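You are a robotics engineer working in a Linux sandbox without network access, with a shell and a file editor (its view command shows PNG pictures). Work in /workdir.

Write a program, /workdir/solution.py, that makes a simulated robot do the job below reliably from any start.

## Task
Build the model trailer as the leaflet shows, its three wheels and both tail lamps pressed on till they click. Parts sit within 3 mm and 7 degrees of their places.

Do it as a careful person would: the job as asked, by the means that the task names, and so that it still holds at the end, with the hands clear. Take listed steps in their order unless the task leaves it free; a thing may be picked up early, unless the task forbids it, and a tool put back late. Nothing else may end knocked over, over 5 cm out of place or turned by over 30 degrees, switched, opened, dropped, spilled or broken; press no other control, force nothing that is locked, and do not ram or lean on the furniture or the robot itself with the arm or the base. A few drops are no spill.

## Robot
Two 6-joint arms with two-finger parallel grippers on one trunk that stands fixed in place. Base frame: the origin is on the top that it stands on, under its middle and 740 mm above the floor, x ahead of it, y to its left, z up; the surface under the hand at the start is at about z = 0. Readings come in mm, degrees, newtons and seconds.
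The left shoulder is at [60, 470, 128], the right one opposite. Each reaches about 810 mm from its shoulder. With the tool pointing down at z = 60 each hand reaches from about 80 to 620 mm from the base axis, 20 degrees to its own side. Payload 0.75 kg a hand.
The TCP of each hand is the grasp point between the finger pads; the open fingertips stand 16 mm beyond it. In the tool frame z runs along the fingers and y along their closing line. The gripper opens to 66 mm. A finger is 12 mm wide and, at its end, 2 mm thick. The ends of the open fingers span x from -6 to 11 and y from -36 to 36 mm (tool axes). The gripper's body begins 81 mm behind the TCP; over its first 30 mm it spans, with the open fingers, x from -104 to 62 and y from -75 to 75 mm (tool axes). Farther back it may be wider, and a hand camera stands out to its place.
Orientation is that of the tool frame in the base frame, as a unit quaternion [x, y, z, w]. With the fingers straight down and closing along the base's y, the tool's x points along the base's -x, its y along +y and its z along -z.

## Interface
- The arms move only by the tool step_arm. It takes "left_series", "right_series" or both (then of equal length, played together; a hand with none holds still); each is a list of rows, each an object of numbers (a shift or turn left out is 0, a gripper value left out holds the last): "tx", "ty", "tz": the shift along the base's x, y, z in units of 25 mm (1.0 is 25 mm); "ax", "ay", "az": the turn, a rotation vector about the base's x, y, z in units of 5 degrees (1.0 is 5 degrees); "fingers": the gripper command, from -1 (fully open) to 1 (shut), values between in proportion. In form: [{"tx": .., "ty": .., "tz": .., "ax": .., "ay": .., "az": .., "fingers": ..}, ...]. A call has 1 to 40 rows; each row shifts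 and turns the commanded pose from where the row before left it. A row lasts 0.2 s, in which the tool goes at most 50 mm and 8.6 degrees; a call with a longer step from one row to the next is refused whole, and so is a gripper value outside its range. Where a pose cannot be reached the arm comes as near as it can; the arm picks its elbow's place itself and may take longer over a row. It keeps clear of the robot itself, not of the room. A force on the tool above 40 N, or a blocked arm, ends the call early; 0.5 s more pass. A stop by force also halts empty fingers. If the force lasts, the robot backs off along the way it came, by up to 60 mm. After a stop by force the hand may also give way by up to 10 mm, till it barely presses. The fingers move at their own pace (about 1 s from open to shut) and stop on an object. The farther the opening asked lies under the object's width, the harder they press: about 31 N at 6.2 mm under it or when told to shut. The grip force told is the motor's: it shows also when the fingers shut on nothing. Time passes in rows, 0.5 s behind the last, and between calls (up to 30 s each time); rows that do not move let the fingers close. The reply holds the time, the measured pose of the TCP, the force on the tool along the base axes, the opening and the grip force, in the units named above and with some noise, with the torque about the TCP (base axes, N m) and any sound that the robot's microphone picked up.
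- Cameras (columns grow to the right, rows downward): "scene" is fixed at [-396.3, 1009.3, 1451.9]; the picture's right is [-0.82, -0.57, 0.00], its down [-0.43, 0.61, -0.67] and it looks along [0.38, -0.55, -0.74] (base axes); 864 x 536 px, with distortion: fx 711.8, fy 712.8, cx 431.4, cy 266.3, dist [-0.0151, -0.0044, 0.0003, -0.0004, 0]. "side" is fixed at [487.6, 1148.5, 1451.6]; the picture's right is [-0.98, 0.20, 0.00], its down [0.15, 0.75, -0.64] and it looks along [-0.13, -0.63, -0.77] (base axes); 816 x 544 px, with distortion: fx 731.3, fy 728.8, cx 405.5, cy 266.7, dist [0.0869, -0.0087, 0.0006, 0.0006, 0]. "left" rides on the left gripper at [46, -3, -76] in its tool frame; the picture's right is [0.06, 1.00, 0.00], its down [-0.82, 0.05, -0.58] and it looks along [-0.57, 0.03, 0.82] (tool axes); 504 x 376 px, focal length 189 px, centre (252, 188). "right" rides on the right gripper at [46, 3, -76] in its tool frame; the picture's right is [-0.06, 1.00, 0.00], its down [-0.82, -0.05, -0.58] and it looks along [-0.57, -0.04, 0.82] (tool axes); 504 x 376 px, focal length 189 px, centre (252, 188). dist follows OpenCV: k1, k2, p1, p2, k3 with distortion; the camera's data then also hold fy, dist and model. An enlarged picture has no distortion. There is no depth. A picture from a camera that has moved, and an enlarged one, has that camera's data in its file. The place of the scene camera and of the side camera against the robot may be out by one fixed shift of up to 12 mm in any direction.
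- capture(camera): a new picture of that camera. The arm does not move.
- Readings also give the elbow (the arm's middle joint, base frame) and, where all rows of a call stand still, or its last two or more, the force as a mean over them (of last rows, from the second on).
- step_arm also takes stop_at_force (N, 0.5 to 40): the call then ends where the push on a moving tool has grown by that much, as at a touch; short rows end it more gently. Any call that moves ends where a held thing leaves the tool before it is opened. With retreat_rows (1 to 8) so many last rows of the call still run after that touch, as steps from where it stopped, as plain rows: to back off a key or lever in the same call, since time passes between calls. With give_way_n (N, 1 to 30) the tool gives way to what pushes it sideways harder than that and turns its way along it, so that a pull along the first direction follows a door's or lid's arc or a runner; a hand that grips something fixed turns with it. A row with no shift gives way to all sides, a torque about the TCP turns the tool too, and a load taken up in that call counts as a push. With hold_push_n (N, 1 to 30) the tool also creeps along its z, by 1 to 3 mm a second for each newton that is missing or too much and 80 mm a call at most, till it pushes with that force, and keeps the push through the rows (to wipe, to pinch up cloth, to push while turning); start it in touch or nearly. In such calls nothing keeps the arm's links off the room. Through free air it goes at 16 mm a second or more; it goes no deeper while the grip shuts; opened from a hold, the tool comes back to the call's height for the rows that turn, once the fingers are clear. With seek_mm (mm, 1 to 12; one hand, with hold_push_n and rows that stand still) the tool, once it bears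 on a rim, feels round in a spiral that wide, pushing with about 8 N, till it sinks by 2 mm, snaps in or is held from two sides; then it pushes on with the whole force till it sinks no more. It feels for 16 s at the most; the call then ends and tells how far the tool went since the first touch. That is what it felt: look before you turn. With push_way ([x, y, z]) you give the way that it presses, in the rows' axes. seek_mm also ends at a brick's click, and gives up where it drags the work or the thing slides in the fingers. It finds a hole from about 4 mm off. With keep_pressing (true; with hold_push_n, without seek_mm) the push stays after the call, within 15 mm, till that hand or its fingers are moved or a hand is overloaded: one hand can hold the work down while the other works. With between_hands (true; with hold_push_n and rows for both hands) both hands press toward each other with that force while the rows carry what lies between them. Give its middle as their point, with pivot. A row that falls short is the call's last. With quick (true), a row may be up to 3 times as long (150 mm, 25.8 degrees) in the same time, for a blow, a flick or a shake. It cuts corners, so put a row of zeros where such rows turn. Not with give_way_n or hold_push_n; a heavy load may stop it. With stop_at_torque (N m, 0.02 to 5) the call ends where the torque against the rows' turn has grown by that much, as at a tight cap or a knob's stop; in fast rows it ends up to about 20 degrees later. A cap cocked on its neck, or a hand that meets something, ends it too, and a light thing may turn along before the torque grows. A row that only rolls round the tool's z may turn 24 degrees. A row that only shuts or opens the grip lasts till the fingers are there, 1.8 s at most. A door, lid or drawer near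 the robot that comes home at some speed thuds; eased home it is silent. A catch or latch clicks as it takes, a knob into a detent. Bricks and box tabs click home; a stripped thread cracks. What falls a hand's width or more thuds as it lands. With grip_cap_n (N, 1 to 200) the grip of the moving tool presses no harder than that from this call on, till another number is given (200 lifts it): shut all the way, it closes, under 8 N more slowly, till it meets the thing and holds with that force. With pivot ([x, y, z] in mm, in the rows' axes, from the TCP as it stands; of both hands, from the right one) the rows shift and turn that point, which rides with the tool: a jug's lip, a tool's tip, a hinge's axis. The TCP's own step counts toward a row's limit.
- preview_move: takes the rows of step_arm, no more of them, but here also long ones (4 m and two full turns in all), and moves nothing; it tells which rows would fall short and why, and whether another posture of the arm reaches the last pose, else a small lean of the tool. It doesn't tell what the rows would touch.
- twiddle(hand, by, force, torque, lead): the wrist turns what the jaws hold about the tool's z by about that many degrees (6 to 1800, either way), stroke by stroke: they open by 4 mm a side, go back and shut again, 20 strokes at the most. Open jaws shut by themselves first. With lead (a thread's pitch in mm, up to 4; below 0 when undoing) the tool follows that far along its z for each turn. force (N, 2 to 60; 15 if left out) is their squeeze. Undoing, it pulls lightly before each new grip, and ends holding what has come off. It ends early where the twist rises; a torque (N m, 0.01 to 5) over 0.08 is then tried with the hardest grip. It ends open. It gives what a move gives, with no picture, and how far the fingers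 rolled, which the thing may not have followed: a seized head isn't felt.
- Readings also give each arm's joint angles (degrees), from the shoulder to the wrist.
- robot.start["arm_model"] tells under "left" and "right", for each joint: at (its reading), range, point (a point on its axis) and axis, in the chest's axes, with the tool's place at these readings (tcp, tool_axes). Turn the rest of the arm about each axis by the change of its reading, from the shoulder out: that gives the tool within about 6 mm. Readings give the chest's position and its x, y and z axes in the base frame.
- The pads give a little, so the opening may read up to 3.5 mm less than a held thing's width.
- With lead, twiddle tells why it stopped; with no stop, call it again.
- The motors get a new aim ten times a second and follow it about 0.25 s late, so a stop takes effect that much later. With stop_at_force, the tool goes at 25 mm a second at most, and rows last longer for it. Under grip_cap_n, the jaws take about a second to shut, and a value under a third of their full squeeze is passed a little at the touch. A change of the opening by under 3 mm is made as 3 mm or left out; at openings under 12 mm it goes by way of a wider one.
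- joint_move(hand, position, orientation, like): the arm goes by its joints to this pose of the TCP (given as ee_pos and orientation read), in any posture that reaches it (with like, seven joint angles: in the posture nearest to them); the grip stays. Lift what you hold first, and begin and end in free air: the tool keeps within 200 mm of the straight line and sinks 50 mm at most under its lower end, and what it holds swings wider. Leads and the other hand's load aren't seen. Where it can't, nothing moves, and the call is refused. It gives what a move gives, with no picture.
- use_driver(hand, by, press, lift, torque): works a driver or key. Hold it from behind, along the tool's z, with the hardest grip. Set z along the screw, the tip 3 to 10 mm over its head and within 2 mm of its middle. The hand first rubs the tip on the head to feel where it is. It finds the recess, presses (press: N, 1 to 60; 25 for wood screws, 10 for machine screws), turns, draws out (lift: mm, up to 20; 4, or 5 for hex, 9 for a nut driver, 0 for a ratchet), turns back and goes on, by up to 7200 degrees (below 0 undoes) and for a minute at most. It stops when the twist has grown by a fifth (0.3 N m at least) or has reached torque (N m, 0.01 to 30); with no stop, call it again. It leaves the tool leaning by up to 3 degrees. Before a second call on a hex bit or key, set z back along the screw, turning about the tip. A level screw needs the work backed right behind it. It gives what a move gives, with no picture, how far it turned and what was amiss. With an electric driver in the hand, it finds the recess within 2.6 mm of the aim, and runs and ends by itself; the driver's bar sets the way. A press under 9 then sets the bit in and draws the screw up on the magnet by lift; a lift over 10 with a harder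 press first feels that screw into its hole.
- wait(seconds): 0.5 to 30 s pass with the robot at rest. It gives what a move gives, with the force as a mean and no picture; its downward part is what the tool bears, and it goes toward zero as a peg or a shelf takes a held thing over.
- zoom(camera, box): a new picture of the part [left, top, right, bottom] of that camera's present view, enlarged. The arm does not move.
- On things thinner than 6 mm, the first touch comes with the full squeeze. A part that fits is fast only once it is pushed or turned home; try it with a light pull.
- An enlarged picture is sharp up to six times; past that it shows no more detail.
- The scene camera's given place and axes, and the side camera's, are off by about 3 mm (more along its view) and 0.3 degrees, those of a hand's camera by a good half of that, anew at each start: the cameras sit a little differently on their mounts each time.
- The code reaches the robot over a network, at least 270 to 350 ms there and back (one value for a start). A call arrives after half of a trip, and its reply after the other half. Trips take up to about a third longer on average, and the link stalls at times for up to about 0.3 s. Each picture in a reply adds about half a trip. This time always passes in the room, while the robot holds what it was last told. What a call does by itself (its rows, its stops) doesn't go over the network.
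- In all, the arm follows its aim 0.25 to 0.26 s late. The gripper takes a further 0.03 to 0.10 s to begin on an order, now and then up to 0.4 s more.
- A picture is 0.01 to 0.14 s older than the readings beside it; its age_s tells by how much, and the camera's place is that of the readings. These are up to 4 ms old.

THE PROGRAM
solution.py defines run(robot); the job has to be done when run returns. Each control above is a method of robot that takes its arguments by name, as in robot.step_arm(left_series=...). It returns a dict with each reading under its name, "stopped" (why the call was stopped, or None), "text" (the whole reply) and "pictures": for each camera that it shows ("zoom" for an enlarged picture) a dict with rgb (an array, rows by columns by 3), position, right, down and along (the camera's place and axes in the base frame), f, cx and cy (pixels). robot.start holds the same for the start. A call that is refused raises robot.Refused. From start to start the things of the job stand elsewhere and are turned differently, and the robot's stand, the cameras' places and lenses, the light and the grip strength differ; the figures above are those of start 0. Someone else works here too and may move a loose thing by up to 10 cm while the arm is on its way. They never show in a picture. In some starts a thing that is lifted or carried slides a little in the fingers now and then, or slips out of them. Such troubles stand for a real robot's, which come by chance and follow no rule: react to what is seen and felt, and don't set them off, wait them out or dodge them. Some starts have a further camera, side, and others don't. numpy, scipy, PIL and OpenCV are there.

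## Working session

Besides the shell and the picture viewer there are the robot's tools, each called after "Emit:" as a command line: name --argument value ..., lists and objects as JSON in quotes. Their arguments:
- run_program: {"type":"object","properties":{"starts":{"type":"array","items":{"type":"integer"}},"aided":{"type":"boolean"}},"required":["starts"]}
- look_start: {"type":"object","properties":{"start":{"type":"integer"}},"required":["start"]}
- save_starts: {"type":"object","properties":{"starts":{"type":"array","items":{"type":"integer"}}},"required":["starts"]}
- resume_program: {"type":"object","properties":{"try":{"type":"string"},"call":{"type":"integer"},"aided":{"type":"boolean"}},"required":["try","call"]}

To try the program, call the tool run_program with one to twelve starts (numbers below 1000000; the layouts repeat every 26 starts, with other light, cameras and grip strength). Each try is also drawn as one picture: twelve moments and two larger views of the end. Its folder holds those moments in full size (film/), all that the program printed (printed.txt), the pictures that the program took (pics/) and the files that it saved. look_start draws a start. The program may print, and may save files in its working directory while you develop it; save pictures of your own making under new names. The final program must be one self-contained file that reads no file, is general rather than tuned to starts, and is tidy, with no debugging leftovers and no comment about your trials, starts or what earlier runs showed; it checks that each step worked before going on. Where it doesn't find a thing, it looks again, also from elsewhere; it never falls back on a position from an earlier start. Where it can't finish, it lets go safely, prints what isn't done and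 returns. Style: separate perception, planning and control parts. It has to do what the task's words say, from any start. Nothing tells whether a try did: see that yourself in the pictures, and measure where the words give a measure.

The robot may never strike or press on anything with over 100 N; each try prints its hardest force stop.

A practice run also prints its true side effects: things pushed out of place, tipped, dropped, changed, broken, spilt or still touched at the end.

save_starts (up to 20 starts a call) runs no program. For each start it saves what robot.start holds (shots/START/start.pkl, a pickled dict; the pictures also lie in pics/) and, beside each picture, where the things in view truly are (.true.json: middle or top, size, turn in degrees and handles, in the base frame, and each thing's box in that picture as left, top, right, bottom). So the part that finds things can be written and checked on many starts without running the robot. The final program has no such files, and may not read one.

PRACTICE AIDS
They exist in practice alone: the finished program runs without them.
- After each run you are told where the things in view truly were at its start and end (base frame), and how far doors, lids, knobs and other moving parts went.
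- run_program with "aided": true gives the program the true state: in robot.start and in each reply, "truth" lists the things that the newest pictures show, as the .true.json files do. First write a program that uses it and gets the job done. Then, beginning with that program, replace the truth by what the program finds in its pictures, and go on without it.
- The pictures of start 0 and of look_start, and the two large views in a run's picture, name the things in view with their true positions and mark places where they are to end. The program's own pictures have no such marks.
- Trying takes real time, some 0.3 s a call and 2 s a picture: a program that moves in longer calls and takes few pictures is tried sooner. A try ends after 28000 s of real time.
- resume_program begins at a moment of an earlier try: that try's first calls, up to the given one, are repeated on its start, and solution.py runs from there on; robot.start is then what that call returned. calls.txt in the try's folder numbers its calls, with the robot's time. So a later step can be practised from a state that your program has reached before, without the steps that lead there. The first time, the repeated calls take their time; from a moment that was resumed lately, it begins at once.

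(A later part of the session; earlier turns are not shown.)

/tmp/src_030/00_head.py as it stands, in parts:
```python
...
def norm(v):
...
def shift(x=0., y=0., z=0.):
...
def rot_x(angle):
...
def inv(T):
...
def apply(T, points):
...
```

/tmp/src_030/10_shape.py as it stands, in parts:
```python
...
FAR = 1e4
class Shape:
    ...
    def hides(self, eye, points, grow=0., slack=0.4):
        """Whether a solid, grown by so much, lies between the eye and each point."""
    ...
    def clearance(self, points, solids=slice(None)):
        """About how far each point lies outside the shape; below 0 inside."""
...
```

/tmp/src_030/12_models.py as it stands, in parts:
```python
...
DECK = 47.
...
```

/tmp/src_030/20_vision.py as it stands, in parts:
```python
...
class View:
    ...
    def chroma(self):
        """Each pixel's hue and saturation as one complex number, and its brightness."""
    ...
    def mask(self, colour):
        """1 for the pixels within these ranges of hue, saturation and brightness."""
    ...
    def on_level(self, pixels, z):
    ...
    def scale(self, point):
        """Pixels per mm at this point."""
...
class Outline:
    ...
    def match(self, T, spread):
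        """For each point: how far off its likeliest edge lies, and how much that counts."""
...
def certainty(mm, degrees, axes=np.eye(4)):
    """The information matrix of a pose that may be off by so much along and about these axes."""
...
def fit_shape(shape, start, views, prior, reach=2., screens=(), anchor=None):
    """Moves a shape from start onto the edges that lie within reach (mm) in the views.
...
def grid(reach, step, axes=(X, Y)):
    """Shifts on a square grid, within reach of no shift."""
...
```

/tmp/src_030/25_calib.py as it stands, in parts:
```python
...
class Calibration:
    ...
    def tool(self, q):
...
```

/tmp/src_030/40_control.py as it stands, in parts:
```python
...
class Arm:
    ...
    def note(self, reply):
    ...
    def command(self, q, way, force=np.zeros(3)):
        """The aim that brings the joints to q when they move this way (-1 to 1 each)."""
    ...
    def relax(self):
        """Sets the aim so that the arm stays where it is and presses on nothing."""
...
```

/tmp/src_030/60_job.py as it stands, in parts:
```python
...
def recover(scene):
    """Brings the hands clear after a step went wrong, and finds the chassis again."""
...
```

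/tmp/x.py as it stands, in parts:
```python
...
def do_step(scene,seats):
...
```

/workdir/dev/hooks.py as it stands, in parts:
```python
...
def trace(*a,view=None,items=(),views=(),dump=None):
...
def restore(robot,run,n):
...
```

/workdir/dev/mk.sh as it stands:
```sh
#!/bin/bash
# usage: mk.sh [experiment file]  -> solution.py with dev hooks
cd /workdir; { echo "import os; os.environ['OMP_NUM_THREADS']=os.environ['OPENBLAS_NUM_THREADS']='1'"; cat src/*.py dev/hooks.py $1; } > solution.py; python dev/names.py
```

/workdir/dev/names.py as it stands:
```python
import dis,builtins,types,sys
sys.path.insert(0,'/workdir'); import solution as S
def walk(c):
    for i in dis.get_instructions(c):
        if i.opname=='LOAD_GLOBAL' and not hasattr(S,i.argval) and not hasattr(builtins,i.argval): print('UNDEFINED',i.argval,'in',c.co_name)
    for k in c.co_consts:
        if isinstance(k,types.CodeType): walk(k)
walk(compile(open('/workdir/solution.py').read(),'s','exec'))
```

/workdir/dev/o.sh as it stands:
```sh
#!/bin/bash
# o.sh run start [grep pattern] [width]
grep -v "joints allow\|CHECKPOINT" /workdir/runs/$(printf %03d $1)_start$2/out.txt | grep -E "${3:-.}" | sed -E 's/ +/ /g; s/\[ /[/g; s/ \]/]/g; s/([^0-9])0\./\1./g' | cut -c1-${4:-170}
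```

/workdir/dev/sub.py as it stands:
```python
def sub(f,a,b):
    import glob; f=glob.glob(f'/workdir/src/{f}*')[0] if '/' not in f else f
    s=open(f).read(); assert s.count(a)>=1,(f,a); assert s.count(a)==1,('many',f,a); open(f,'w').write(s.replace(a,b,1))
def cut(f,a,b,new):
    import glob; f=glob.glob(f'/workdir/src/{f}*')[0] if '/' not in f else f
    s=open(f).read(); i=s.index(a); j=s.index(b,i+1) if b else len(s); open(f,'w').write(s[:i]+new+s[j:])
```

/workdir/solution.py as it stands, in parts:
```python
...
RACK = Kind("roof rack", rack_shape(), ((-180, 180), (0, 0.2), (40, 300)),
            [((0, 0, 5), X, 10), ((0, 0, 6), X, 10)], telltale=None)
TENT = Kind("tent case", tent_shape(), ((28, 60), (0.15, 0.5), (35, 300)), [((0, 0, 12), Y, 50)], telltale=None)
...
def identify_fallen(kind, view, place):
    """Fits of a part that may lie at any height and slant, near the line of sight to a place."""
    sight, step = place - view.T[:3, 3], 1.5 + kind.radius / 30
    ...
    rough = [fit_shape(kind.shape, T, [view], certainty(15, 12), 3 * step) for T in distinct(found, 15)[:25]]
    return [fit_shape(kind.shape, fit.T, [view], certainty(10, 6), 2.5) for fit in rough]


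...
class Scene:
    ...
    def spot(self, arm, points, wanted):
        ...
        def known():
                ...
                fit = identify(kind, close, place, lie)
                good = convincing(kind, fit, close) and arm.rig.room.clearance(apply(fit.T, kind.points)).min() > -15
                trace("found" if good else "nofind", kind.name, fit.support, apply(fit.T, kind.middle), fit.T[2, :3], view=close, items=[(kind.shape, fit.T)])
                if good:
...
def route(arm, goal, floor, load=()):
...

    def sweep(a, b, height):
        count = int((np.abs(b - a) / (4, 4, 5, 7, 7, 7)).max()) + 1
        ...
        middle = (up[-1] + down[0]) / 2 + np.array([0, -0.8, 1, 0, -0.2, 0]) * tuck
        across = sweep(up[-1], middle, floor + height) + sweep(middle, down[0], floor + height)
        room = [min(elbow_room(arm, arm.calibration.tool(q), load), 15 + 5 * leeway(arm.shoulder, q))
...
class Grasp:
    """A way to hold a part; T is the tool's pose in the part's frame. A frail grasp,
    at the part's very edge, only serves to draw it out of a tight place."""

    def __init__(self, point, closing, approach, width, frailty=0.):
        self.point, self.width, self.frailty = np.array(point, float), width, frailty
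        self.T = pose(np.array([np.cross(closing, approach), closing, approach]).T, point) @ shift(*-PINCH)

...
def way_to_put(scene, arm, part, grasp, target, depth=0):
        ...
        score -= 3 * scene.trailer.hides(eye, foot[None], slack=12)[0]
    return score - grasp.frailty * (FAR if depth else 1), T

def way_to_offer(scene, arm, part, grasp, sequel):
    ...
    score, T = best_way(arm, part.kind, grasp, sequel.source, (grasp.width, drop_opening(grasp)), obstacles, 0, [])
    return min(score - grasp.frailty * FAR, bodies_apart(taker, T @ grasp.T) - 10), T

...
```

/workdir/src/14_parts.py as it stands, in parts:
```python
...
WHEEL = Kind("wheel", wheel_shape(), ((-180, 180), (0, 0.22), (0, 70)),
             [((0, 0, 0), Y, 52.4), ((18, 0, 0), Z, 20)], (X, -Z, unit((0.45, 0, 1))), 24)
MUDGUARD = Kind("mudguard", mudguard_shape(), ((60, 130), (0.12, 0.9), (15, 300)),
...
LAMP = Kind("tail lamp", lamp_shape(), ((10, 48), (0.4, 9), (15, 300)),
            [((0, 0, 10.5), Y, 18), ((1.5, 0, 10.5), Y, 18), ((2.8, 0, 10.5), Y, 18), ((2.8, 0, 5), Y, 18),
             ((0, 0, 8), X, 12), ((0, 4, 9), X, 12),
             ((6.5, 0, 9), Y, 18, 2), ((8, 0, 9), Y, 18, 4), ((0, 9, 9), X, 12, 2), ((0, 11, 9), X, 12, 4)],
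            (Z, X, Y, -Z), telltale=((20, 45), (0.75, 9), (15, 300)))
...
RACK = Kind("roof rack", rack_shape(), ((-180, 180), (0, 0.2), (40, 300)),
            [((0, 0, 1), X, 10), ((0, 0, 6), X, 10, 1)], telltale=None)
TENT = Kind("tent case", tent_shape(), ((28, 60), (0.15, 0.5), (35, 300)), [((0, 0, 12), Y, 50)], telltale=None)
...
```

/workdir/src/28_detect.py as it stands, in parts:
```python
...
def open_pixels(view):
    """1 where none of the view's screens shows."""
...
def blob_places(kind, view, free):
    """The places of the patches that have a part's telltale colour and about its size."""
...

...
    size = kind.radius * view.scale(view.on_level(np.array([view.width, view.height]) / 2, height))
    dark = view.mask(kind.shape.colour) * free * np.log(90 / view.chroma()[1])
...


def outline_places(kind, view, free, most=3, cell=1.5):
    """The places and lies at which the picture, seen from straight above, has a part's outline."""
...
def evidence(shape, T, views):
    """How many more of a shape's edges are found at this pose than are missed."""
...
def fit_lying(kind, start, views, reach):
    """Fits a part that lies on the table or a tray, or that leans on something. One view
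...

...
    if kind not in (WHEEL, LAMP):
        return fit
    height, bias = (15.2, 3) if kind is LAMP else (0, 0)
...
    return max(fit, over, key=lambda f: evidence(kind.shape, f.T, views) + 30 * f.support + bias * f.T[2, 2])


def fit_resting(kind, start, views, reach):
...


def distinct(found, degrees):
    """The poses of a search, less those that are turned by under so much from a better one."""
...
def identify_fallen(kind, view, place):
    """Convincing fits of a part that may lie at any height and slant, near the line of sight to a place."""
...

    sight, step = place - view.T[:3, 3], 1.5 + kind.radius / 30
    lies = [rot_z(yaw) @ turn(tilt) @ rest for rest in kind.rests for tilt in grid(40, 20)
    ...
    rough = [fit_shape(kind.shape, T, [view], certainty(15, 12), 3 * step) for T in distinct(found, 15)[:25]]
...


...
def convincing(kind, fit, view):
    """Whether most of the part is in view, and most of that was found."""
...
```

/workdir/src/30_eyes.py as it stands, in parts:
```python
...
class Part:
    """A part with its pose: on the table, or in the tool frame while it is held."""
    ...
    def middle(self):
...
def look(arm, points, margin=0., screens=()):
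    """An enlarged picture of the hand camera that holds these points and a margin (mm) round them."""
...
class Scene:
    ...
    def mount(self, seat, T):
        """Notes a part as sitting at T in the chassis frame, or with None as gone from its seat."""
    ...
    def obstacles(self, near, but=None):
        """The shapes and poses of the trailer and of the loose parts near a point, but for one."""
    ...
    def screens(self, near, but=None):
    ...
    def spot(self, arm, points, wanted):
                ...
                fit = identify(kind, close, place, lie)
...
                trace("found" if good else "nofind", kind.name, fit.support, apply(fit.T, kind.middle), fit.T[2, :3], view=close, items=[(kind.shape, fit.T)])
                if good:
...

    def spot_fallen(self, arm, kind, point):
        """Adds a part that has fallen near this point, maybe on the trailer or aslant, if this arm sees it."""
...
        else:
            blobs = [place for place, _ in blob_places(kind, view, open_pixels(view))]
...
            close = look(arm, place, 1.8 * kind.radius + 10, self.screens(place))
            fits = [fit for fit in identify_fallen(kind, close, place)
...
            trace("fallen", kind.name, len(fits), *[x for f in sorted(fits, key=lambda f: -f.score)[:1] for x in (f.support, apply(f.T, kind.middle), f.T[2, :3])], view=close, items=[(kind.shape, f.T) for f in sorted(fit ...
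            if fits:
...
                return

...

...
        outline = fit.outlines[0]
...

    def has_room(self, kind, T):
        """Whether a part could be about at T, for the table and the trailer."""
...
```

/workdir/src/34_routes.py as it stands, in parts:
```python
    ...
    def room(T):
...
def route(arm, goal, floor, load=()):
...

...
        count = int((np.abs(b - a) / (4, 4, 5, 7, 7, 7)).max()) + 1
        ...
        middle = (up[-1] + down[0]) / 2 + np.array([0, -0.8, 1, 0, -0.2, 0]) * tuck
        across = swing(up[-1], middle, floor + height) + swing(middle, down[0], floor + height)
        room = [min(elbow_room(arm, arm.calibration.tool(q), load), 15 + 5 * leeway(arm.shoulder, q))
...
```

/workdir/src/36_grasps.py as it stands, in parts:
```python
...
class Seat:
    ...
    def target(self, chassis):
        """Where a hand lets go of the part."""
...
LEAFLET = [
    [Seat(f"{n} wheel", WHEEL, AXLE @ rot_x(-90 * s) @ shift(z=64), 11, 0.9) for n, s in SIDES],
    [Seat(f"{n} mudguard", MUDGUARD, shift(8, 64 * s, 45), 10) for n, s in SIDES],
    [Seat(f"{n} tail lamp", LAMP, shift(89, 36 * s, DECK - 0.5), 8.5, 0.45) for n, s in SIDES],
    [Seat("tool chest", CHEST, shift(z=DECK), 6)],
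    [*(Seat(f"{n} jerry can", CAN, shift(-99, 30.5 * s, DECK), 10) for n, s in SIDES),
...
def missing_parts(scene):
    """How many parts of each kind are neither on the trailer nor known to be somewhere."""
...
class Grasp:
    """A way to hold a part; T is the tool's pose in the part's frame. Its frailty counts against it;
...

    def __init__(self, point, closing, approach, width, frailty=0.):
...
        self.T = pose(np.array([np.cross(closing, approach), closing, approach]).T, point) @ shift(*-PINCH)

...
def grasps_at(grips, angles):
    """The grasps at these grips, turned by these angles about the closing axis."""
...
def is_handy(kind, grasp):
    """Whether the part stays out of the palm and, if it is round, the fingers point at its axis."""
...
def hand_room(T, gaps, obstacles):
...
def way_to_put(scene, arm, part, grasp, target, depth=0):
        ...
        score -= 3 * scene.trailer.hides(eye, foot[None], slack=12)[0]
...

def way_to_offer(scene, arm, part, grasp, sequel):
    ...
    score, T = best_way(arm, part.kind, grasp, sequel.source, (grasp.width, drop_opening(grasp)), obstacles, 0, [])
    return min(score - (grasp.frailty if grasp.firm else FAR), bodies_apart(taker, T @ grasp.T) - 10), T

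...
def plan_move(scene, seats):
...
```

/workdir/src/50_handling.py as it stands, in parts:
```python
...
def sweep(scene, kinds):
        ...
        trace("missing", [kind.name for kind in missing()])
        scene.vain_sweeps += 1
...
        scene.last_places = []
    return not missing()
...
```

View /tmp/v.png

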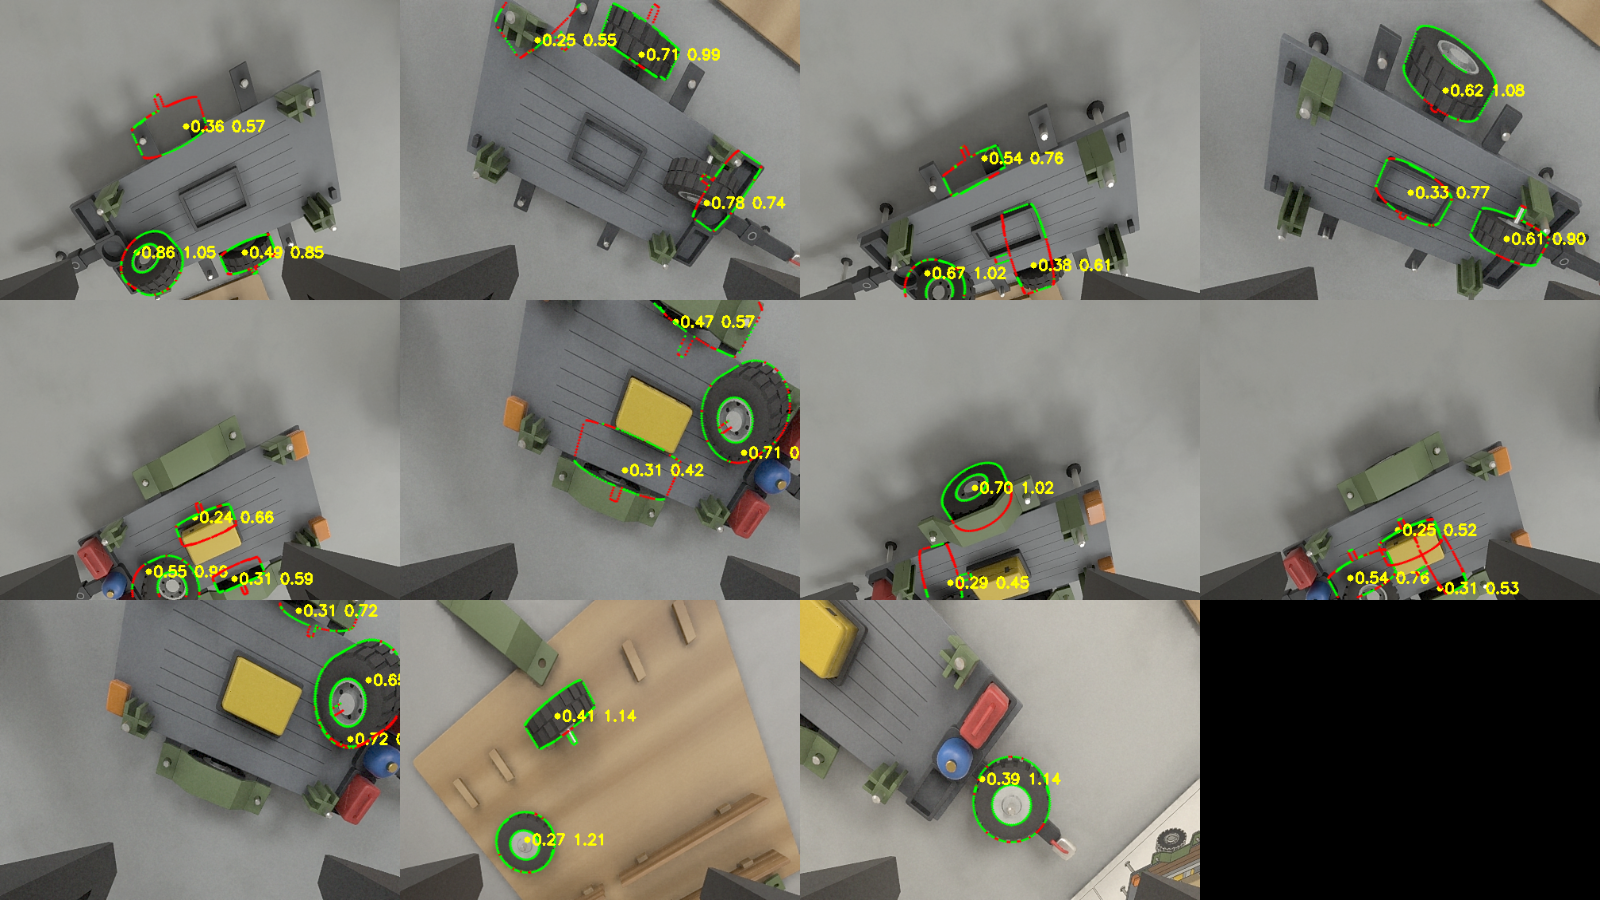

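```bash
cd /workdir; cp -r src /tmp/src_030; cat > /tmp/e.py <<'EOF'
exec(open('/workdir/dev/sub.py').read())
sub('28','''def outline_places(''','''def dark_places(kind, view, free, height=30.):
    """The darkest places of about a part's size, which also tell a black part from the shadows round it."""
    size = kind.radius * view.scale(view.on_level(np.array([view.width, view.height]) / 2, height))
    dark = view.mask(kind.shape.colour) * free * np.log(90 / view.chroma()[1])
    dark = cv2.GaussianBlur(dark, (0, 0), 0.6 * size, borderType=cv2.BORDER_CONSTANT)
    peaks = np.argwhere((dark == cv2.dilate(dark, np.ones((31, 31)))) & (dark > 0.2))
    return [view.on_level(peak[::-1], height) for peak in sorted(peaks, key=lambda p: -dark[tuple(p)])]


def outline_places(''')
cut('28','def fit_resting(','def distinct(','''def right_way_up(kind, fit, views, fit_again):
    """A wheel or a lamp looks much the same turned over, so it is fitted that way too; gives the likelier fit."""
    if kind not in (WHEEL, LAMP):
        return fit
    height, bias = (15.2, 3) if kind is LAMP else (0, 0)
    over = fit_again(fit.T @ shift(z=height) @ rot_x(180))
    return max(fit, over, key=lambda f: evidence(kind.shape, f.T, views) + 30 * f.support + bias * f.T[2, 2])


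def fit_resting(kind, start, views, reach):
    """Fits a loose part."""
    return right_way_up(kind, fit_lying(kind, start, views, reach), views, lambda T: fit_lying(kind, T, views, 2.5))


''')
sub('28','''near the line of sight to a place."""
''','''near the line of sight to a place."""
    def fit_closely(T):
        return fit_shape(kind.shape, T, [view], certainty(10, 6), 2.5)

''')
sub('28','''    return [fit_shape(kind.shape, fit.T, [view], certainty(10, 6), 2.5) for fit in rough]
''','''    fits = [right_way_up(kind, fit_closely(fit.T), [view], fit_closely) for fit in rough]
    return [fit for fit in fits if convincing(kind, fit, view) and (kind is not WHEEL or fit.support > 0.85)]
''')
sub('28','"""Fits of a part that may lie','"""Convincing fits of a part that may lie')
sub('30','''                good = convincing(kind, fit, close) and arm.rig.room.clearance(apply(fit.T, kind.points)).min() > -15
''','''                good = (convincing(kind, fit, close) and not self.shows_mounted(kind, fit)
                        and arm.rig.room.clearance(apply(fit.T, kind.points)).min() > -15)
''')
cut('30','    def spot_fallen(','    def has_room(','''    def spot_fallen(self, arm, kind, point):
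        """Adds a part that has fallen near this point, maybe on the trailer or aslant, if this arm sees it."""
        known = [(shape, T, 0.5) for shape, T in self.mounted_like(kind) + [(p.kind.shape, p.T) for p in self.loose]]
        view = look(arm, [point + grid(130, 65) + height * Z for height in (0, DECK)], 0, known)
        if kind is WHEEL:
            places = dark_places(kind, view, open_pixels(view))[:3]
        else:
            blobs = [place for place, _ in blob_places(kind, view, open_pixels(view))]
            places = sorted(blobs, key=lambda place: norm(place - point))[:2] + [point]
        for place in places:
            close = look(arm, place, 1.8 * kind.radius + 10, self.screens(place))
            fits = [fit for fit in identify_fallen(kind, close, place)
                    if self.has_room(kind, fit.T) and not self.shows_mounted(kind, fit)]
            trace("fallen", kind.name, len(fits), *[x for f in sorted(fits, key=lambda f: -f.score)[:1] for x in (f.support, apply(f.T, kind.middle), f.T[2, :3])], view=close, items=[(kind.shape, f.T) for f in sorted(fits, key=lambda f: -f.score)[:1]], dump=place)
            if fits:
                self.loose.append(Part(kind, max(fits, key=lambda f: f.score).T))
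                return

    def mounted_like(self, kind):
        """The shapes and poses of the parts on the trailer that have the colour of this kind."""
        return [(seat.kind.shape, self.chassis @ T) for seat, T in self.mounted.items()
                if seat.kind.shape.colour == kind.shape.colour]

    def shows_mounted(self, kind, fit):
        """Whether the edges that a fit has found belong to a like part on the trailer."""
        outline = fit.outlines[0]
        eye, points = outline.view.T[:3, 3], apply(fit.T, outline.places[outline.match(fit.T, 1.)[1] > 0.5])
        return any(shape.hides(apply(inv(T), eye), apply(inv(T), points), 6, -200).mean() > 0.8
                   for shape, T in self.mounted_like(kind))

''')
sub('50','''        scene.vain_sweeps += 1
    else:
''','''        scene.vain_sweeps += 1
    elif not any(missing_parts(scene).values()):
''')
sub('14','[((0, 0, 5), X, 10), ((0, 0, 6), X, 10)]','[((0, 0, 1), X, 10), ((0, 0, 6), X, 10, 1)]')
sub('36','''in the part's frame. A frail grasp,
    at the part's very edge, only serves to draw it out of a tight place."""''','''in the part's frame. Its frailty counts against it;
    with more than 1, at the part's very edge, it only serves to draw the part out of a tight place."""''')
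sub('36','''        self.point, self.width, self.frailty = np.array(point, float), width, frailty
''','''        self.point, self.width, self.frailty, self.firm = np.array(point, float), width, frailty, frailty <= 1
''')
sub('36','return score - grasp.frailty * (FAR if depth else 1), T','return score - (grasp.frailty if grasp.firm or not depth else FAR), T')
sub('36','min(score - grasp.frailty * FAR, ','min(score - (grasp.frailty if grasp.firm else FAR), ')
sub('34','    def sweep(a, b, height):','    def swing(a, b, height):')
sub('34','across = sweep(up[-1], middle, floor + height) + sweep(middle,','across = swing(up[-1], middle, floor + height) + swing(middle,')
EOF
python /tmp/e.py; cat src/40_control*; sed -i 's/^    if r\[2\]==0 and.*/    if r[1].startswith("wheel") and r[5][2]>2: print(*r)/' /tmp/t50.py; python /tmp/t50.py
```

```text
# =============================================================================
# Control: moving soft arms with friction to where they should be
# =============================================================================

# The degrees by which each joint gives way per N m.
SOFTNESS = np.array([0.3, 0.17, 0.15, 0.8, 0.7, 2.])
# The degrees by which each joint lags its aim, how that grows per N m, and the share of it that can be counted on.
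FRICTION = np.array([0.28, 0.27, 0.33, 0.15, 0.12, 0.42])
FRICTION_PER_LOAD = 0.07
SURE_FRICTION = np.array([0.8, 0.85, 0.8, 0.5, 0.35, 0.6])
# The joints that make small moves.
FINE = np.array([False, True, False, True, True, True])


def finger_order(gap):
    return float(np.clip(1 - 2 * gap / OPEN, -1, 1))


class Rig:
    """The link to the robot; every reply brings both arms up to date."""

    def __init__(self, robot):
        self.robot = robot
        self.left, self.right = self.arms = Arm(self, "left", 1), Arm(self, "right", -1)
        self.left.other, self.right.other = self.right, self.left
        self.clicks, self.room = 0, room_shape(450)
        for arm in self.arms:
            arm.relax()

    def call(self, tool, **arguments):
        try:
            reply = getattr(self.robot, tool)(**arguments)
        except self.robot.Refused as refusal:
            raise Trouble(f"{tool} was refused: {refusal}") from refusal
        if "left_ee_pos" in reply:
            for arm in self.arms:
                arm.note(reply)
        self.clicks += sum(str(reply.get("heard")).count(sound) for sound in ("snap", "click"))
        return reply

    def step(self, rows):
        """Plays the rows of one arm, or as many of both."""
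        reply = self.call("step_arm", **{f"{arm.name}_series": [row for row, _ in rows[arm]] for arm in rows})
        for arm in rows:
            arm.aim = rows[arm][-1][1]
        if reply["stopped"] or "out of reach" in reply["text"]:
            for arm in rows:
                arm.stops.append(arm.tool)
                arm.aim = arm.command(arm.q, 0)
                arm.relax()
            raise Trouble(f"the robot stopped: {reply['stopped'] or 'out of reach'}")


class Arm:
    """One arm. q holds the joint angles as read and aim those last commanded; poses are true ones,
    as far as the calibration knows the errors of the readings."""

    def __init__(self, rig, name, side):
        self.rig, self.name, self.side = rig, name, side
        self.other, self.held, self.stops = None, None, []
        self.shoulder = np.array([60., 470. * side, 128.])
        self.note(rig.robot.start)
        self.aim = self.command(self.q, 0)
        self.lens = View(rig.robot.start["pictures"][name])
        self.cast, self.outlook = self.lens.grey(), np.eye(4)
        self.calibration = Calibration(self.shoulder, inv(chain(self.shoulder, self.q)[0]) @ self.lens.given)

    def note(self, reply):
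        def reading(what):
            return np.array(reply[f"{self.name}_{what}"], float)

        read = pose(Rotation.from_quat(reading("orientation")).as_matrix(), reading("ee_pos"))
        self.q = joints_for(self.shoulder, read)
        self.gap = float(reading("finger_gap"))
        self.force = reading("contact_force")

    @property
    def tool(self):
        return self.calibration.tool(self.q)

    def joints(self, T):
        return self.calibration.joints(T)

    def command(self, q, way, force=np.zeros(3)):
        """The aim that brings the joints to q when they move this way (-1 to 1 each)."""
        weight, push = joint_loads(self.shoulder, q, force)
        band = FRICTION + FRICTION_PER_LOAD * np.abs(weight - push)
        return q + SOFTNESS * (push - weight) + way * band

    def order_for(self, T):
        """The pose that the robot is told for the tool to be at T."""
        return chain(self.shoulder, self.command(self.joints(T), 0))[0]

    def rows(self, aims):
        """The rows of step_arm that take the aim through these joint angles, each with where it ends."""
        rows = []
        last, before = self.aim, chain(self.shoulder, self.aim)[0]
        for aim in aims:
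            step = difference(before, chain(self.shoulder, aim)[0])
            count = int(max(norm(step[:3]) / 45, norm(step[3:]) / 8)) + 1
            for q in np.linspace(last, aim, count + 1)[1:]:
                after = chain(self.shoulder, q)[0]
                step = np.round(difference(before, after) / np.repeat([25, 5], 3), 6)
                rows.append((dict(zip(("tx", "ty", "tz", "ax", "ay", "az"), step.tolist())), q))
                before = after
            last = aim
        return rows

    def play(self, aims, gap=None):
        rows = self.rows(aims)
        if gap is not None:
            rows[0][0]["fingers"] = finger_order(gap)
        for k in range(0, len(rows), 40):
            self.rig.step({self: rows[k:k + 40]})

    def follow(self, path, gap=None, rest=1):
        """Moves through a list of joint angles, and rests there for some rows."""
        ways = np.clip(np.diff([self.q] + list(path), axis=0) / 0.02, -1, 1)
        aims = [self.command(q, way) for q, way in zip(path, ways)]
        self.way = ways[-1]
        self.play(aims + aims[-1:] * rest, gap)

    def line(self, *goals, step=10., gap=None):
        """Moves the tool straight from pose to pose, by so many mm a row."""
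        path = []
        for start, goal in zip((self.tool, *goals), goals):
            way = difference(start, goal)
            count = int(max(norm(way[:3]) / step, norm(way[3:]) / 6)) + 1
            shares = [min(0.5 / count, 1.5 / (norm(way) + 1e-6))] + list(np.arange(1, count + 1) / count)
            path += [self.joints(nudged(start, way * share)) for share in shares]
        self.follow(path, gap)

    def inch(self, point, *steps):
        """Nudges a point of the tool by small steps, one after the other. The base and the elbow,
        whose steps are coarse, are left stuck in their friction."""
        _, places, axes = chain(self.shoulder, self.q + self.calibration.errors[Calibration.JOINTS])
        slopes = np.hstack([np.cross(axes, point - places) * RAD, 0.2 * axes])[FINE].T
        band = self.command(self.q, 1) - self.command(self.q, 0)
        aims = [self.aim]
        for step in steps:
            change = np.zeros(6)
            change[FINE] = np.linalg.lstsq(slopes, step * np.repeat([1, 0.2], 3), rcond=None)[0]
            way = np.clip(self.way + change / (0.15 * band + 0.03), -1, 1) * FINE
            aims.append(aims[-1] + change + band * (way - self.way) * np.where(FINE, SURE_FRICTION, 1))
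            self.way = way
        self.play(aims[1:] + aims[-1:])

    def pushing(self, goal, forces):
        """The aims that press toward a pose with each of these forces."""
        q = self.joints(goal)
        self.way = np.clip((self.joints(shift(*unit(forces[-1])) @ goal) - q) / 0.03, -1, 1)
        return [self.command(q, self.way, force) for force in forces]

    def renew_aim(self):
        """Tells the robot the aim outright, since the one that it sums up from rows drifts."""
        T = chain(self.shoulder, self.aim)[0]
        with contextlib.suppress(Trouble):
            self.rig.call("joint_move", hand=self.name, position=T[:3, 3].tolist(),
                          orientation=Rotation.from_matrix(T[:3, :3]).as_quat().tolist())

    def relax(self):
        """Sets the aim so that the arm stays where it is and presses on nothing."""
        self.way = np.zeros(6)
        aim = self.command(self.q, self.way)
        if not np.allclose(aim, self.aim):
            self.play([(aim + self.aim) / 2, aim])
        self.renew_aim()

    def grip(self, gap):
        self.rig.step({self: [({"fingers": finger_order(gap)}, self.aim)]})


1156
022_start40 wheel right wheel 0 #190 1.03 [-0.5  0.2  4.9  0.1  0.  -0.1]
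023_start39 wheel right wheel 0 #179 0.98 [ 0.3 -0.   5.2  0.1  0.  -0.2]
027_start67 wheel right wheel 0 #219 0.97 [-0.3 -0.   5.8  0.6 -0.  -0. ]
027_start69 wheel spare wheel 0 #679 1.08 [ 2.5  0.2  2.1 -0.   0.2 -0. ]
027_start80 wheel right wheel 0 #176 1.0 [-0.2 -0.1  3.2  0.2 -0.  -0.1]
028_start140 wheel right wheel 1 #169 1.0 [ 0.4  0.   2.8 -0.5 -0.  -0. ]
029_start142 wheel spare wheel 0 #720 1.07 [ 1.8  0.   5.2 -0.1 -0.1 -0.1]
029_start144 wheel spare wheel 0 #772 1.07 [ 5.1  0.3  4.1 -0.2  1.1 -0.1]
029_start147 wheel left wheel 0 #131 1.01 [ 0.2  0.2  6.3 -0.1  0.  -0.1]
029_start149 wheel spare wheel 0 #689 0.92 [-0.4  0.1  2.5  0.   0.1 -0. ]
029_start159 wheel right wheel 0 #191 1.0 [-0.4  0.1  5.6  0.1  0.   0.1]
030_start142 wheel left wheel 0 #127 0.96 [ 0.7  0.1  6.3 -0.3  0.  -0. ]
030_start162 wheel right wheel 0 #175 1.04 [ 0.3  0.2  7.1 -0.4 -0.  -0.4]
030_start163 wheel right wheel 0 #167 0.98 [-0.1  0.4  3.9  0.   0.   0.1]
030_start166 wheel left wheel 1 #119 1.03 [-0.  -0.3  3.1  0.7 -0.   0.1]
```

```bash
cd /workdir; cat > /tmp/t53.py <<'EOF'
exec(open('/workdir/dev/dv.py').read())
print(sorted(os.listdir('runs/030_start157/cp'),key=lambda s:int(s[:-4])))
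cps=sorted(int(s[:-4]) for s in os.listdir('runs/030_start157/cp'))
sc=restore(None,'030_start157',cps[0]); sc.chassis=sc.work_pose
part=[p for p in sc.loose if p.kind is WHEEL][0]
for r in(18,17,16,15.5,15,14):
    G=[g for g in grasps_at([((r,0,0),Z,20)],np.arange(-180,180,7.5)) if is_handy(WHEEL,g)]
    holds=[(sc.rig.left,g) for g in G]
    print(r,len(G),[round(max([w[0] for w in all_ways(way_to_put,sc,part,s.target(sc.chassis),s.depth,holds=holds).values()],default=0),2) for s in LEAFLET[0]],
      max(w[0] for w in all_ways(way_to_pick,sc,part,holds=holds).values()),
      [round(max(hand_room(LEAFLET[0][0].target(sc.chassis)@S@g.T,(19,24),sc.obstacles(part.middle,part)) for S in WHEEL.symmetries if (LEAFLET[0][0].target(sc.chassis)@S@g.T)[2,2]<-0.99),2) for g in G])
sc=restore(None,'030_start157',cps[-3]); print([p.kind.name for p in sc.loose])
plan,seat=plan_move(sc,LEAFLET[8]); print(plan.score,plan.grasp.point,plan.grasp.T[:3,2])
part=plan.part; part.T=shift(z=-9)@part.T
plan,seat=plan_move(sc,LEAFLET[8]); print(plan.score,plan.grasp.point,plan.grasp.T[:3,2])
EOF
python /tmp/t53.py; dev/o.sh 30 162 "gauge|gripped" 150 | sed -n 2,14p; python dev/show.py 30_162:64,65,72,73
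```

```text
['92.pkl', '229.pkl', '334.pkl', '444.pkl', '501.pkl', '647.pkl', '717.pkl', '826.pkl', '930.pkl', '1000.pkl', '1055.pkl']
18 2 [np.float64(14.22), np.float64(14.12)] 15.209213958477445 [np.float64(2.22), np.float64(2.22)]
17 2 [np.float64(14.15), np.float64(14.05)] 15.212289142316603 [np.float64(2.16), np.float64(2.16)]
16 2 [np.float64(13.7), np.float64(13.6)] 15.215397235268345 [np.float64(1.74), np.float64(1.74)]
15.5 2 [np.float64(13.47), np.float64(13.37)] 15.216963646559977 [np.float64(1.53), np.float64(1.53)]
15 2 [np.float64(13.24), np.float64(13.14)] 15.218538313716573 [np.float64(1.33), np.float64(1.33)]
14 2 [np.float64(12.78), np.float64(12.68)] 15.22171245330217 [np.float64(0.91), np.float64(0.91)]
['tent case', 'roof rack']
38.85927916612343 [0. 0. 1.] [ 0.  0. -1.]
37.46101079519423 [0. 0. 6.] [ 0.  0. -1.]
#115 230s gripped 18.90 20 miss [-.01 -1.04 .67] [.39 -.77 .78]
#124 243s gauge .98 off [-.26 53.69 19.98 .75 .37 .] inhand [.06 .42 -.62 -.89 . -.37] [.95 .89] moved [.07 .24 -.] cams [-.43 -.56 .4 .26] [ov59]
#129 252s gauge .98 off [.37 1.34 12.61 -.18 -.34 .] inhand [-.13 -.18 .02 .29 . .18] [.95 .88] moved [-. .12 .09] cams [-.79 .32 -.19 .08] [ov60]
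#134 256s gauge .96 off [.42 -1.07 13.73 -.86 .48 .] inhand [-.02 -.01 .06 .06 -. -.02] [.95 .88] moved [.41 -.23 -.08] cams [-1.34 .36 -.14 .15] [ov6
#139 259s gauge .97 off [-. -.87 12.75 -.65 .25 .] inhand [-. .03 .09 .04 -. -.09] [.96 .88] moved [-.22 .06 -.03] cams [-1.24 .07 .15 .05] [ov62]
#144 263s gauge .99 off [-.03 1.37 12.96 -.64 -.25 -.] inhand [-. -.03 .01 .1 -. .04] [.95 .89] moved [.01 .02 -.02] cams [-1.17 -.09 .07 .17] [ov63]
#149 272s gauge .96 off [-.01 -.73 4.95 1.16 -.11 -.] inhand [.02 -.06 -.12 .12 -. .02] [.96 .87] moved [-.08 -.23 .13] cams [-.5 .22 .29 .14] [ov64]
#166 308s gripped 18.90 20 miss [1.08 -.94 1.13] [-.12 -.75 -.25]
#175 322s gauge 1.04 off [.86 -54.74 17.8 .17 -.09 -.] inhand [.31 .23 7.06 -.36 -. -.41] [.91 .86] moved [.05 -.08 -.04] cams [-1.78 .84 -.24 .2] [ov
#180 330s gauge 1.01 off [-.29 -1.77 13.27 .01 .23 -.] inhand [.1 .03 .14 -.23 . -.03] [.93 .84] moved [-.24 -.12 .01] cams [-1.7 1.19 .27 .18] [ov70]
#185 334s gauge 1.00 off [.02 -2.09 14.55 .33 -.09 -.] inhand [-.06 . -.12 .01 -. -.04] [.93 .84] moved [.84 .06 -.16] cams [-2.27 1.12 -.36 .3] [ov71
#190 338s gauge .99 off [-.17 1.24 13.38 -.15 -.06 .] inhand [.03 -. -.12 .03 -. .] [.92 .85] moved [-.41 .16 .15] cams [-2.12 .87 .4 .18] [ov72]
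#195 341s gauge 1.02 off [.27 -.35 12.46 -.53 -.09 .] inhand [.05 .03 .09 -.12 . -.03] [.93 .84] moved [.05 -.2 -.04] cams [-2.13 1.34 -.61 .21] [ov73
```

View /tmp/v.png

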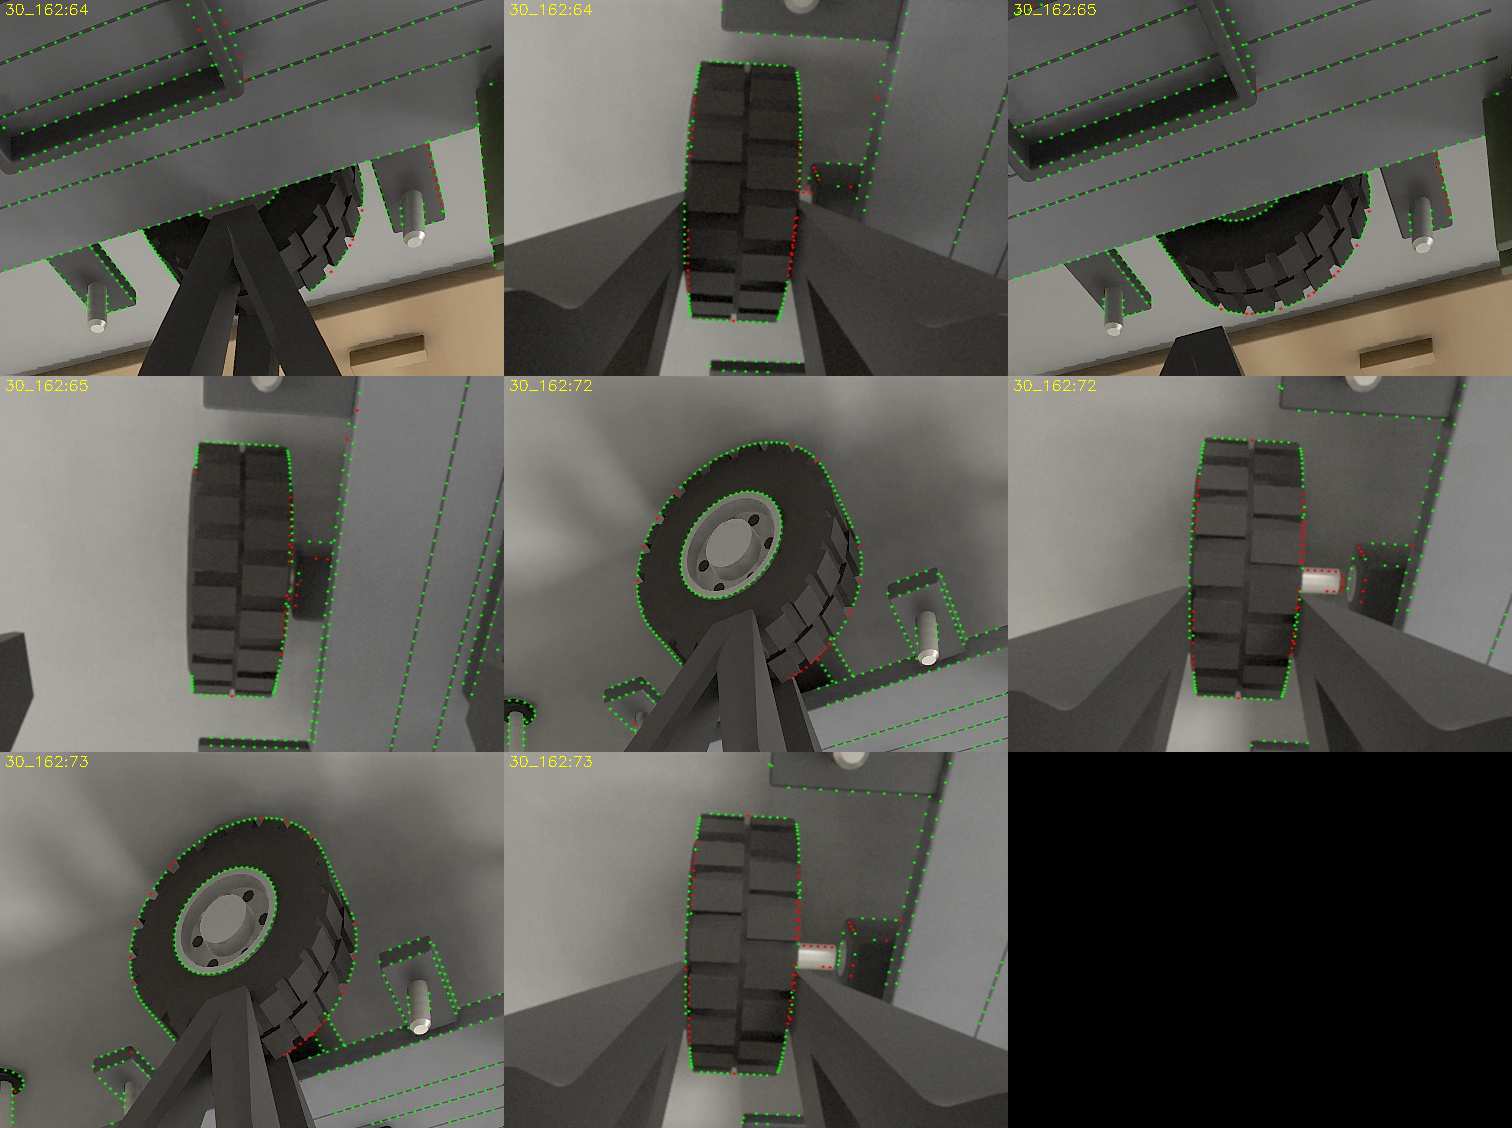

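```bash
cd /workdir; cat > /tmp/e.py <<'EOF'
exec(open('/workdir/dev/sub.py').read())
sub('14','[((0, 0, 0), Y, 52.4), ((18, 0, 0), Z, 20)]','[((0, 0, 0), Y, 52.4), ((15.5, 0, 0), Z, 20), ((18, 0, 0), Z, 20, 1)]')
EOF
python /tmp/e.py; awk 'length>120 && !/trace\(|self.note/' src/*.py; sed -n 168,173p runs/030_start167/calls.txt | cut -c1-120; dev/o.sh 30 167 "inspect left wheel|track" 140 | head -6; cp /tmp/x.py /tmp/xr.py; cat >> /tmp/xr.py <<'EOF'
def run(robot):
  try:
    sc=restore(robot,'030_start167',98); sc.vain_sweeps=0
    for a in sc.arms: a.note(robot.start); a.aim=a.command(a.q,0); a.relax()
    sc.chassis=sc.work_pose; s=LEAFLET[0][0]; sc.mount(s,s.T@shift(z=2))
    for p in sorted([p for p in sc.loose if p.kind is WHEEL],key=lambda p:p.middle[1])[:2]: sc.loose.remove(p)
    sc.last_places=[sc.rig.left.tool[:3,3]]
    recover(sc); do_step(sc,LEAFLET[0])
  except Exception: trace(_tb.format_exc())
EOF
dev/mk.sh /tmp/xr.py
```

```text
168 320.2 s step_arm
169 324.1 s step_arm
170 329.5 s step_arm
171 330.6 s joint_move
172 331.9 s step_arm
173 332.9 s joint_move
#102 195s track right .93 665 [-.35 .23 .32 -.09 -.11 -.03] [ov60]
#113 217s track right .92 660 [1.55 -4.97 -.08 .13 .04 -.94] [ov61]
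#126 253s track right .93 673 [-.13 .64 -.16 .03 .11 .2] [ov64]
#158 294s inspect left wheel 1.02 off [-. -.38 2.65 -.35 -.11 -.] 1.01 [-.01 -.38 2.67 -.54 -.18 -.] [.95 .95] [ov70]
#179 347s track left .89 707 [.13 -.01 .09 -.05 -.01 .] [ov73]
#420 862s track right .87 629 [-.52 .58 .37 .09 .15 -.05] [ov243]
```

Emit:
resume_program --try "030_start167" --call 170

```text
start 167: the program ran to its end; ended at 507 s after 94 calls; force stops 0; side effects: none; picture: runs/031_start167/film.png
truly, at the start (base frame, mm): trailer chassis middle [337.0, -55.0, 46.0], turned 125.0 degrees; trailer mudguard middle [350.0, 322.0, 15.0], turned -90.0 degrees; long side board middle [420.0, 300.0, 22.0], turned -90.0 degrees; short end board middle [420.0, 174.0, 22.0], turned -90.0 degrees; jerry can middle [195.0, -347.0, 20.0], turned -178.0 degrees; trailer mudguard middle [186.0, 242.0, 9.0], turned 157.0 degrees; long side board middle [480.0, 300.0, 22.0], turned -90.0 degrees; short end board middle [480.0, 174.0, 22.0], turned -90.0 degrees; jerry can middle [272.0, -331.0, 26.0], turned -91.0 degrees; model gas bottle middle [271.0, -383.0, 25.0], turned -91.0 degrees; model tool chest middle [338.0, -312.0, 18.0], turned -91.0 degrees; roof rack middle [446.0, -384.0, 21.0], turned -91.0 degrees; roof tent case middle [336.0, -432.0, 16.0], turned -91.0 degrees; trailer wheel middle [285.0, 343.0, 32.0], turned -90.0 degrees; trailer wheel middle [285.0, 258.0, 32.0], turned -90.0 degrees; trailer wheel middle [285.0, 173.0, 32.0], turned -90.0 degrees
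truly, at the end (base frame, mm): trailer chassis middle [303.0, 20.0, 46.0], turned 179.0 degrees; trailer mudguard middle [350.0, 322.0, 15.0], turned -90.0 degrees; long side board middle [420.0, 300.0, 22.0], turned -90.0 degrees; short end board middle [420.0, 174.0, 22.0], turned -90.0 degrees; jerry can middle [195.0, -347.0, 20.0], turned -178.0 degrees; trailer mudguard middle [186.0, 242.0, 9.0], turned 157.0 degrees; long side board middle [480.0, 300.0, 22.0], turned -90.0 degrees; short end board middle [480.0, 174.0, 22.0], turned -90.0 degrees; jerry can middle [272.0, -331.0, 26.0], turned -91.0 degrees; model gas bottle middle [271.0, -383.0, 25.0], turned -91.0 degrees; model tool chest middle [338.0, -312.0, 18.0], turned -91.0 degrees; roof rack middle [446.0, -384.0, 21.0], turned -91.0 degrees; roof tent case middle [336.0, -432.0, 16.0], turned -91.0 degrees; trailer wheel middle [285.0, 343.0, 32.0], turned -90.0 degrees; trailer wheel middle [237.0, -38.0, 27.0], turned -1.0 degrees; trailer wheel middle [238.0, 80.0, 27.0], turned 179.0 degrees
```

```bash
cd /workdir; dev/o.sh 31 167 "TROUBLE|fallen|plan|refit|gripped|gauge|ENTER|DONE|TEXT|inspect" 150 | head -30; python dev/show.py 31_167:3,4,5,6,7,8
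```

```text
#115 356s fallen wheel 6 1.01 [314.7 35.93 69.74] [.15 -.89 .42] [ov5]
#115 356s === plan wheel right wheel right 34.39 52.40 [.92 . -.38] [83. 18. 121. -80. 38. 51.]
#117 386s refit wheel 1.09 [.36 .81 1.24 .47 .06 .05] bottom 45.97 [ov6]
#120 390s refit wheel 1.03 [-.37 .03 .22 .21 .06 .09] bottom 46.18 [ov7]
#122 396s gripped 50.20 52.40 miss [.24 .36 .15] [-.26 .65 .31]
#132 414s gauge 1.00 off [-1.06 -52.34 20.18 .95 .04 -.] inhand [.19 -.06 .83 -.07 .44 -.17] [.95 .89] moved [-.05 -.29 .02] cams [.06 1.32 .78 -.07] 
#137 423s gauge 1.06 off [.13 -1.48 13.05 .28 .19 .] inhand [. -.05 .15 .05 .09 .12] [.93 .74] moved [-.27 -.08 -.06] cams [.46 .41 .1 .06] [ov10]
#142 428s gauge 1.05 off [-.3 -1.84 11.52 -.27 .23 -.] inhand [.01 -.03 .11 .06 .01 .13] [.94 .73] moved [.01 -.02 .06] cams [.51 1.2 .8 -.07] [ov11]
#147 432s gauge 1.05 off [.05 1.03 13.38 .34 .33 -.] inhand [.05 .02 -.02 -.03 -.01 -.08] [.94 .73] moved [.04 -.03 -.02] cams [.38 .99 .89 -.07] [ov1
#152 437s gauge 1.05 off [.27 1.29 13.72 .82 .14 .] inhand [-.01 .01 .12 -.03 .02 -.07] [.94 .73] moved [-.06 . -.01] cams [.19 1.07 .56 .22] [ov13]
#157 446s gauge 1.03 off [-.74 .94 5.53 -2.17 -1.78 .] inhand [.05 . -.05 .03 -.22 .08] [.95 .74] moved [.16 1.6 -.65] cams [.05 .73 .62 .03] [ov14]
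#157 446s ENTER right wheel 0 sunk 5.45 [.16 1.6 -.65]
#165 459s inspect right wheel 1.08 off [-.06 .46 2.85 -.46 -.01 .] 1.09 [-.08 .49 2.81 -.7 .02 -.] [.95 .86] [ov15]
#177 487s TEXT None heard: snap, snap
#188 501s inspect left wheel 1.08 off [-.07 -.01 .35 . -. -.] 1.08 [-.08 -.02 .35 .01 -.01 .] [.94 .93] [ov20]
#192 501s inspect right wheel 1.05 off [-.06 .08 .42 -.06 -.01 -.] 1.05 [-.07 .09 .41 -.09 -.01 .] [.95 .91] [ov21]
#192 501s DONE left wheel True wall 391 cpu 37 pics 49
```

View /tmp/v.png

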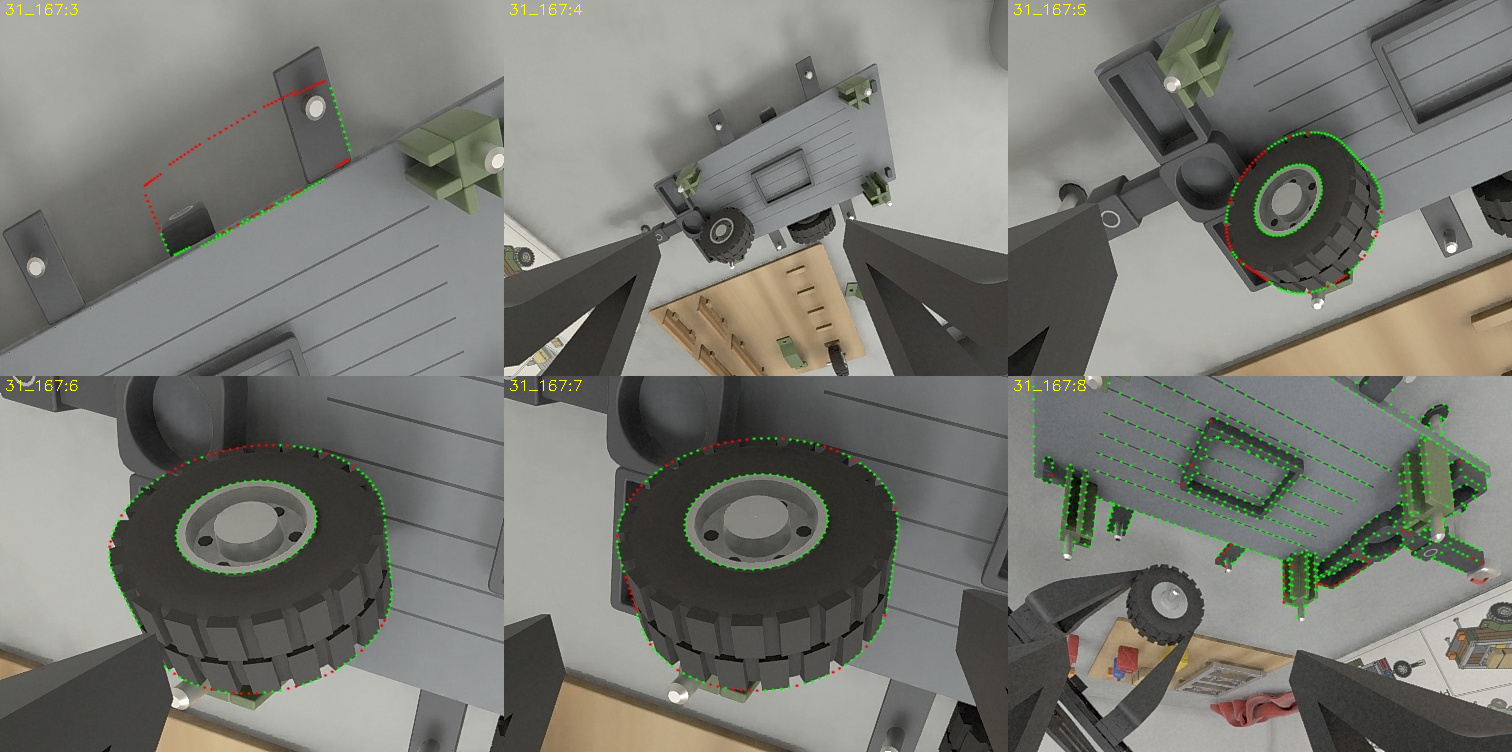

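```bash
cd /workdir; dev/mk.sh /tmp/x.py; df -h /workdir | tail -1
```

```text
/dev/vda        252G   36G   46G  44% /
```

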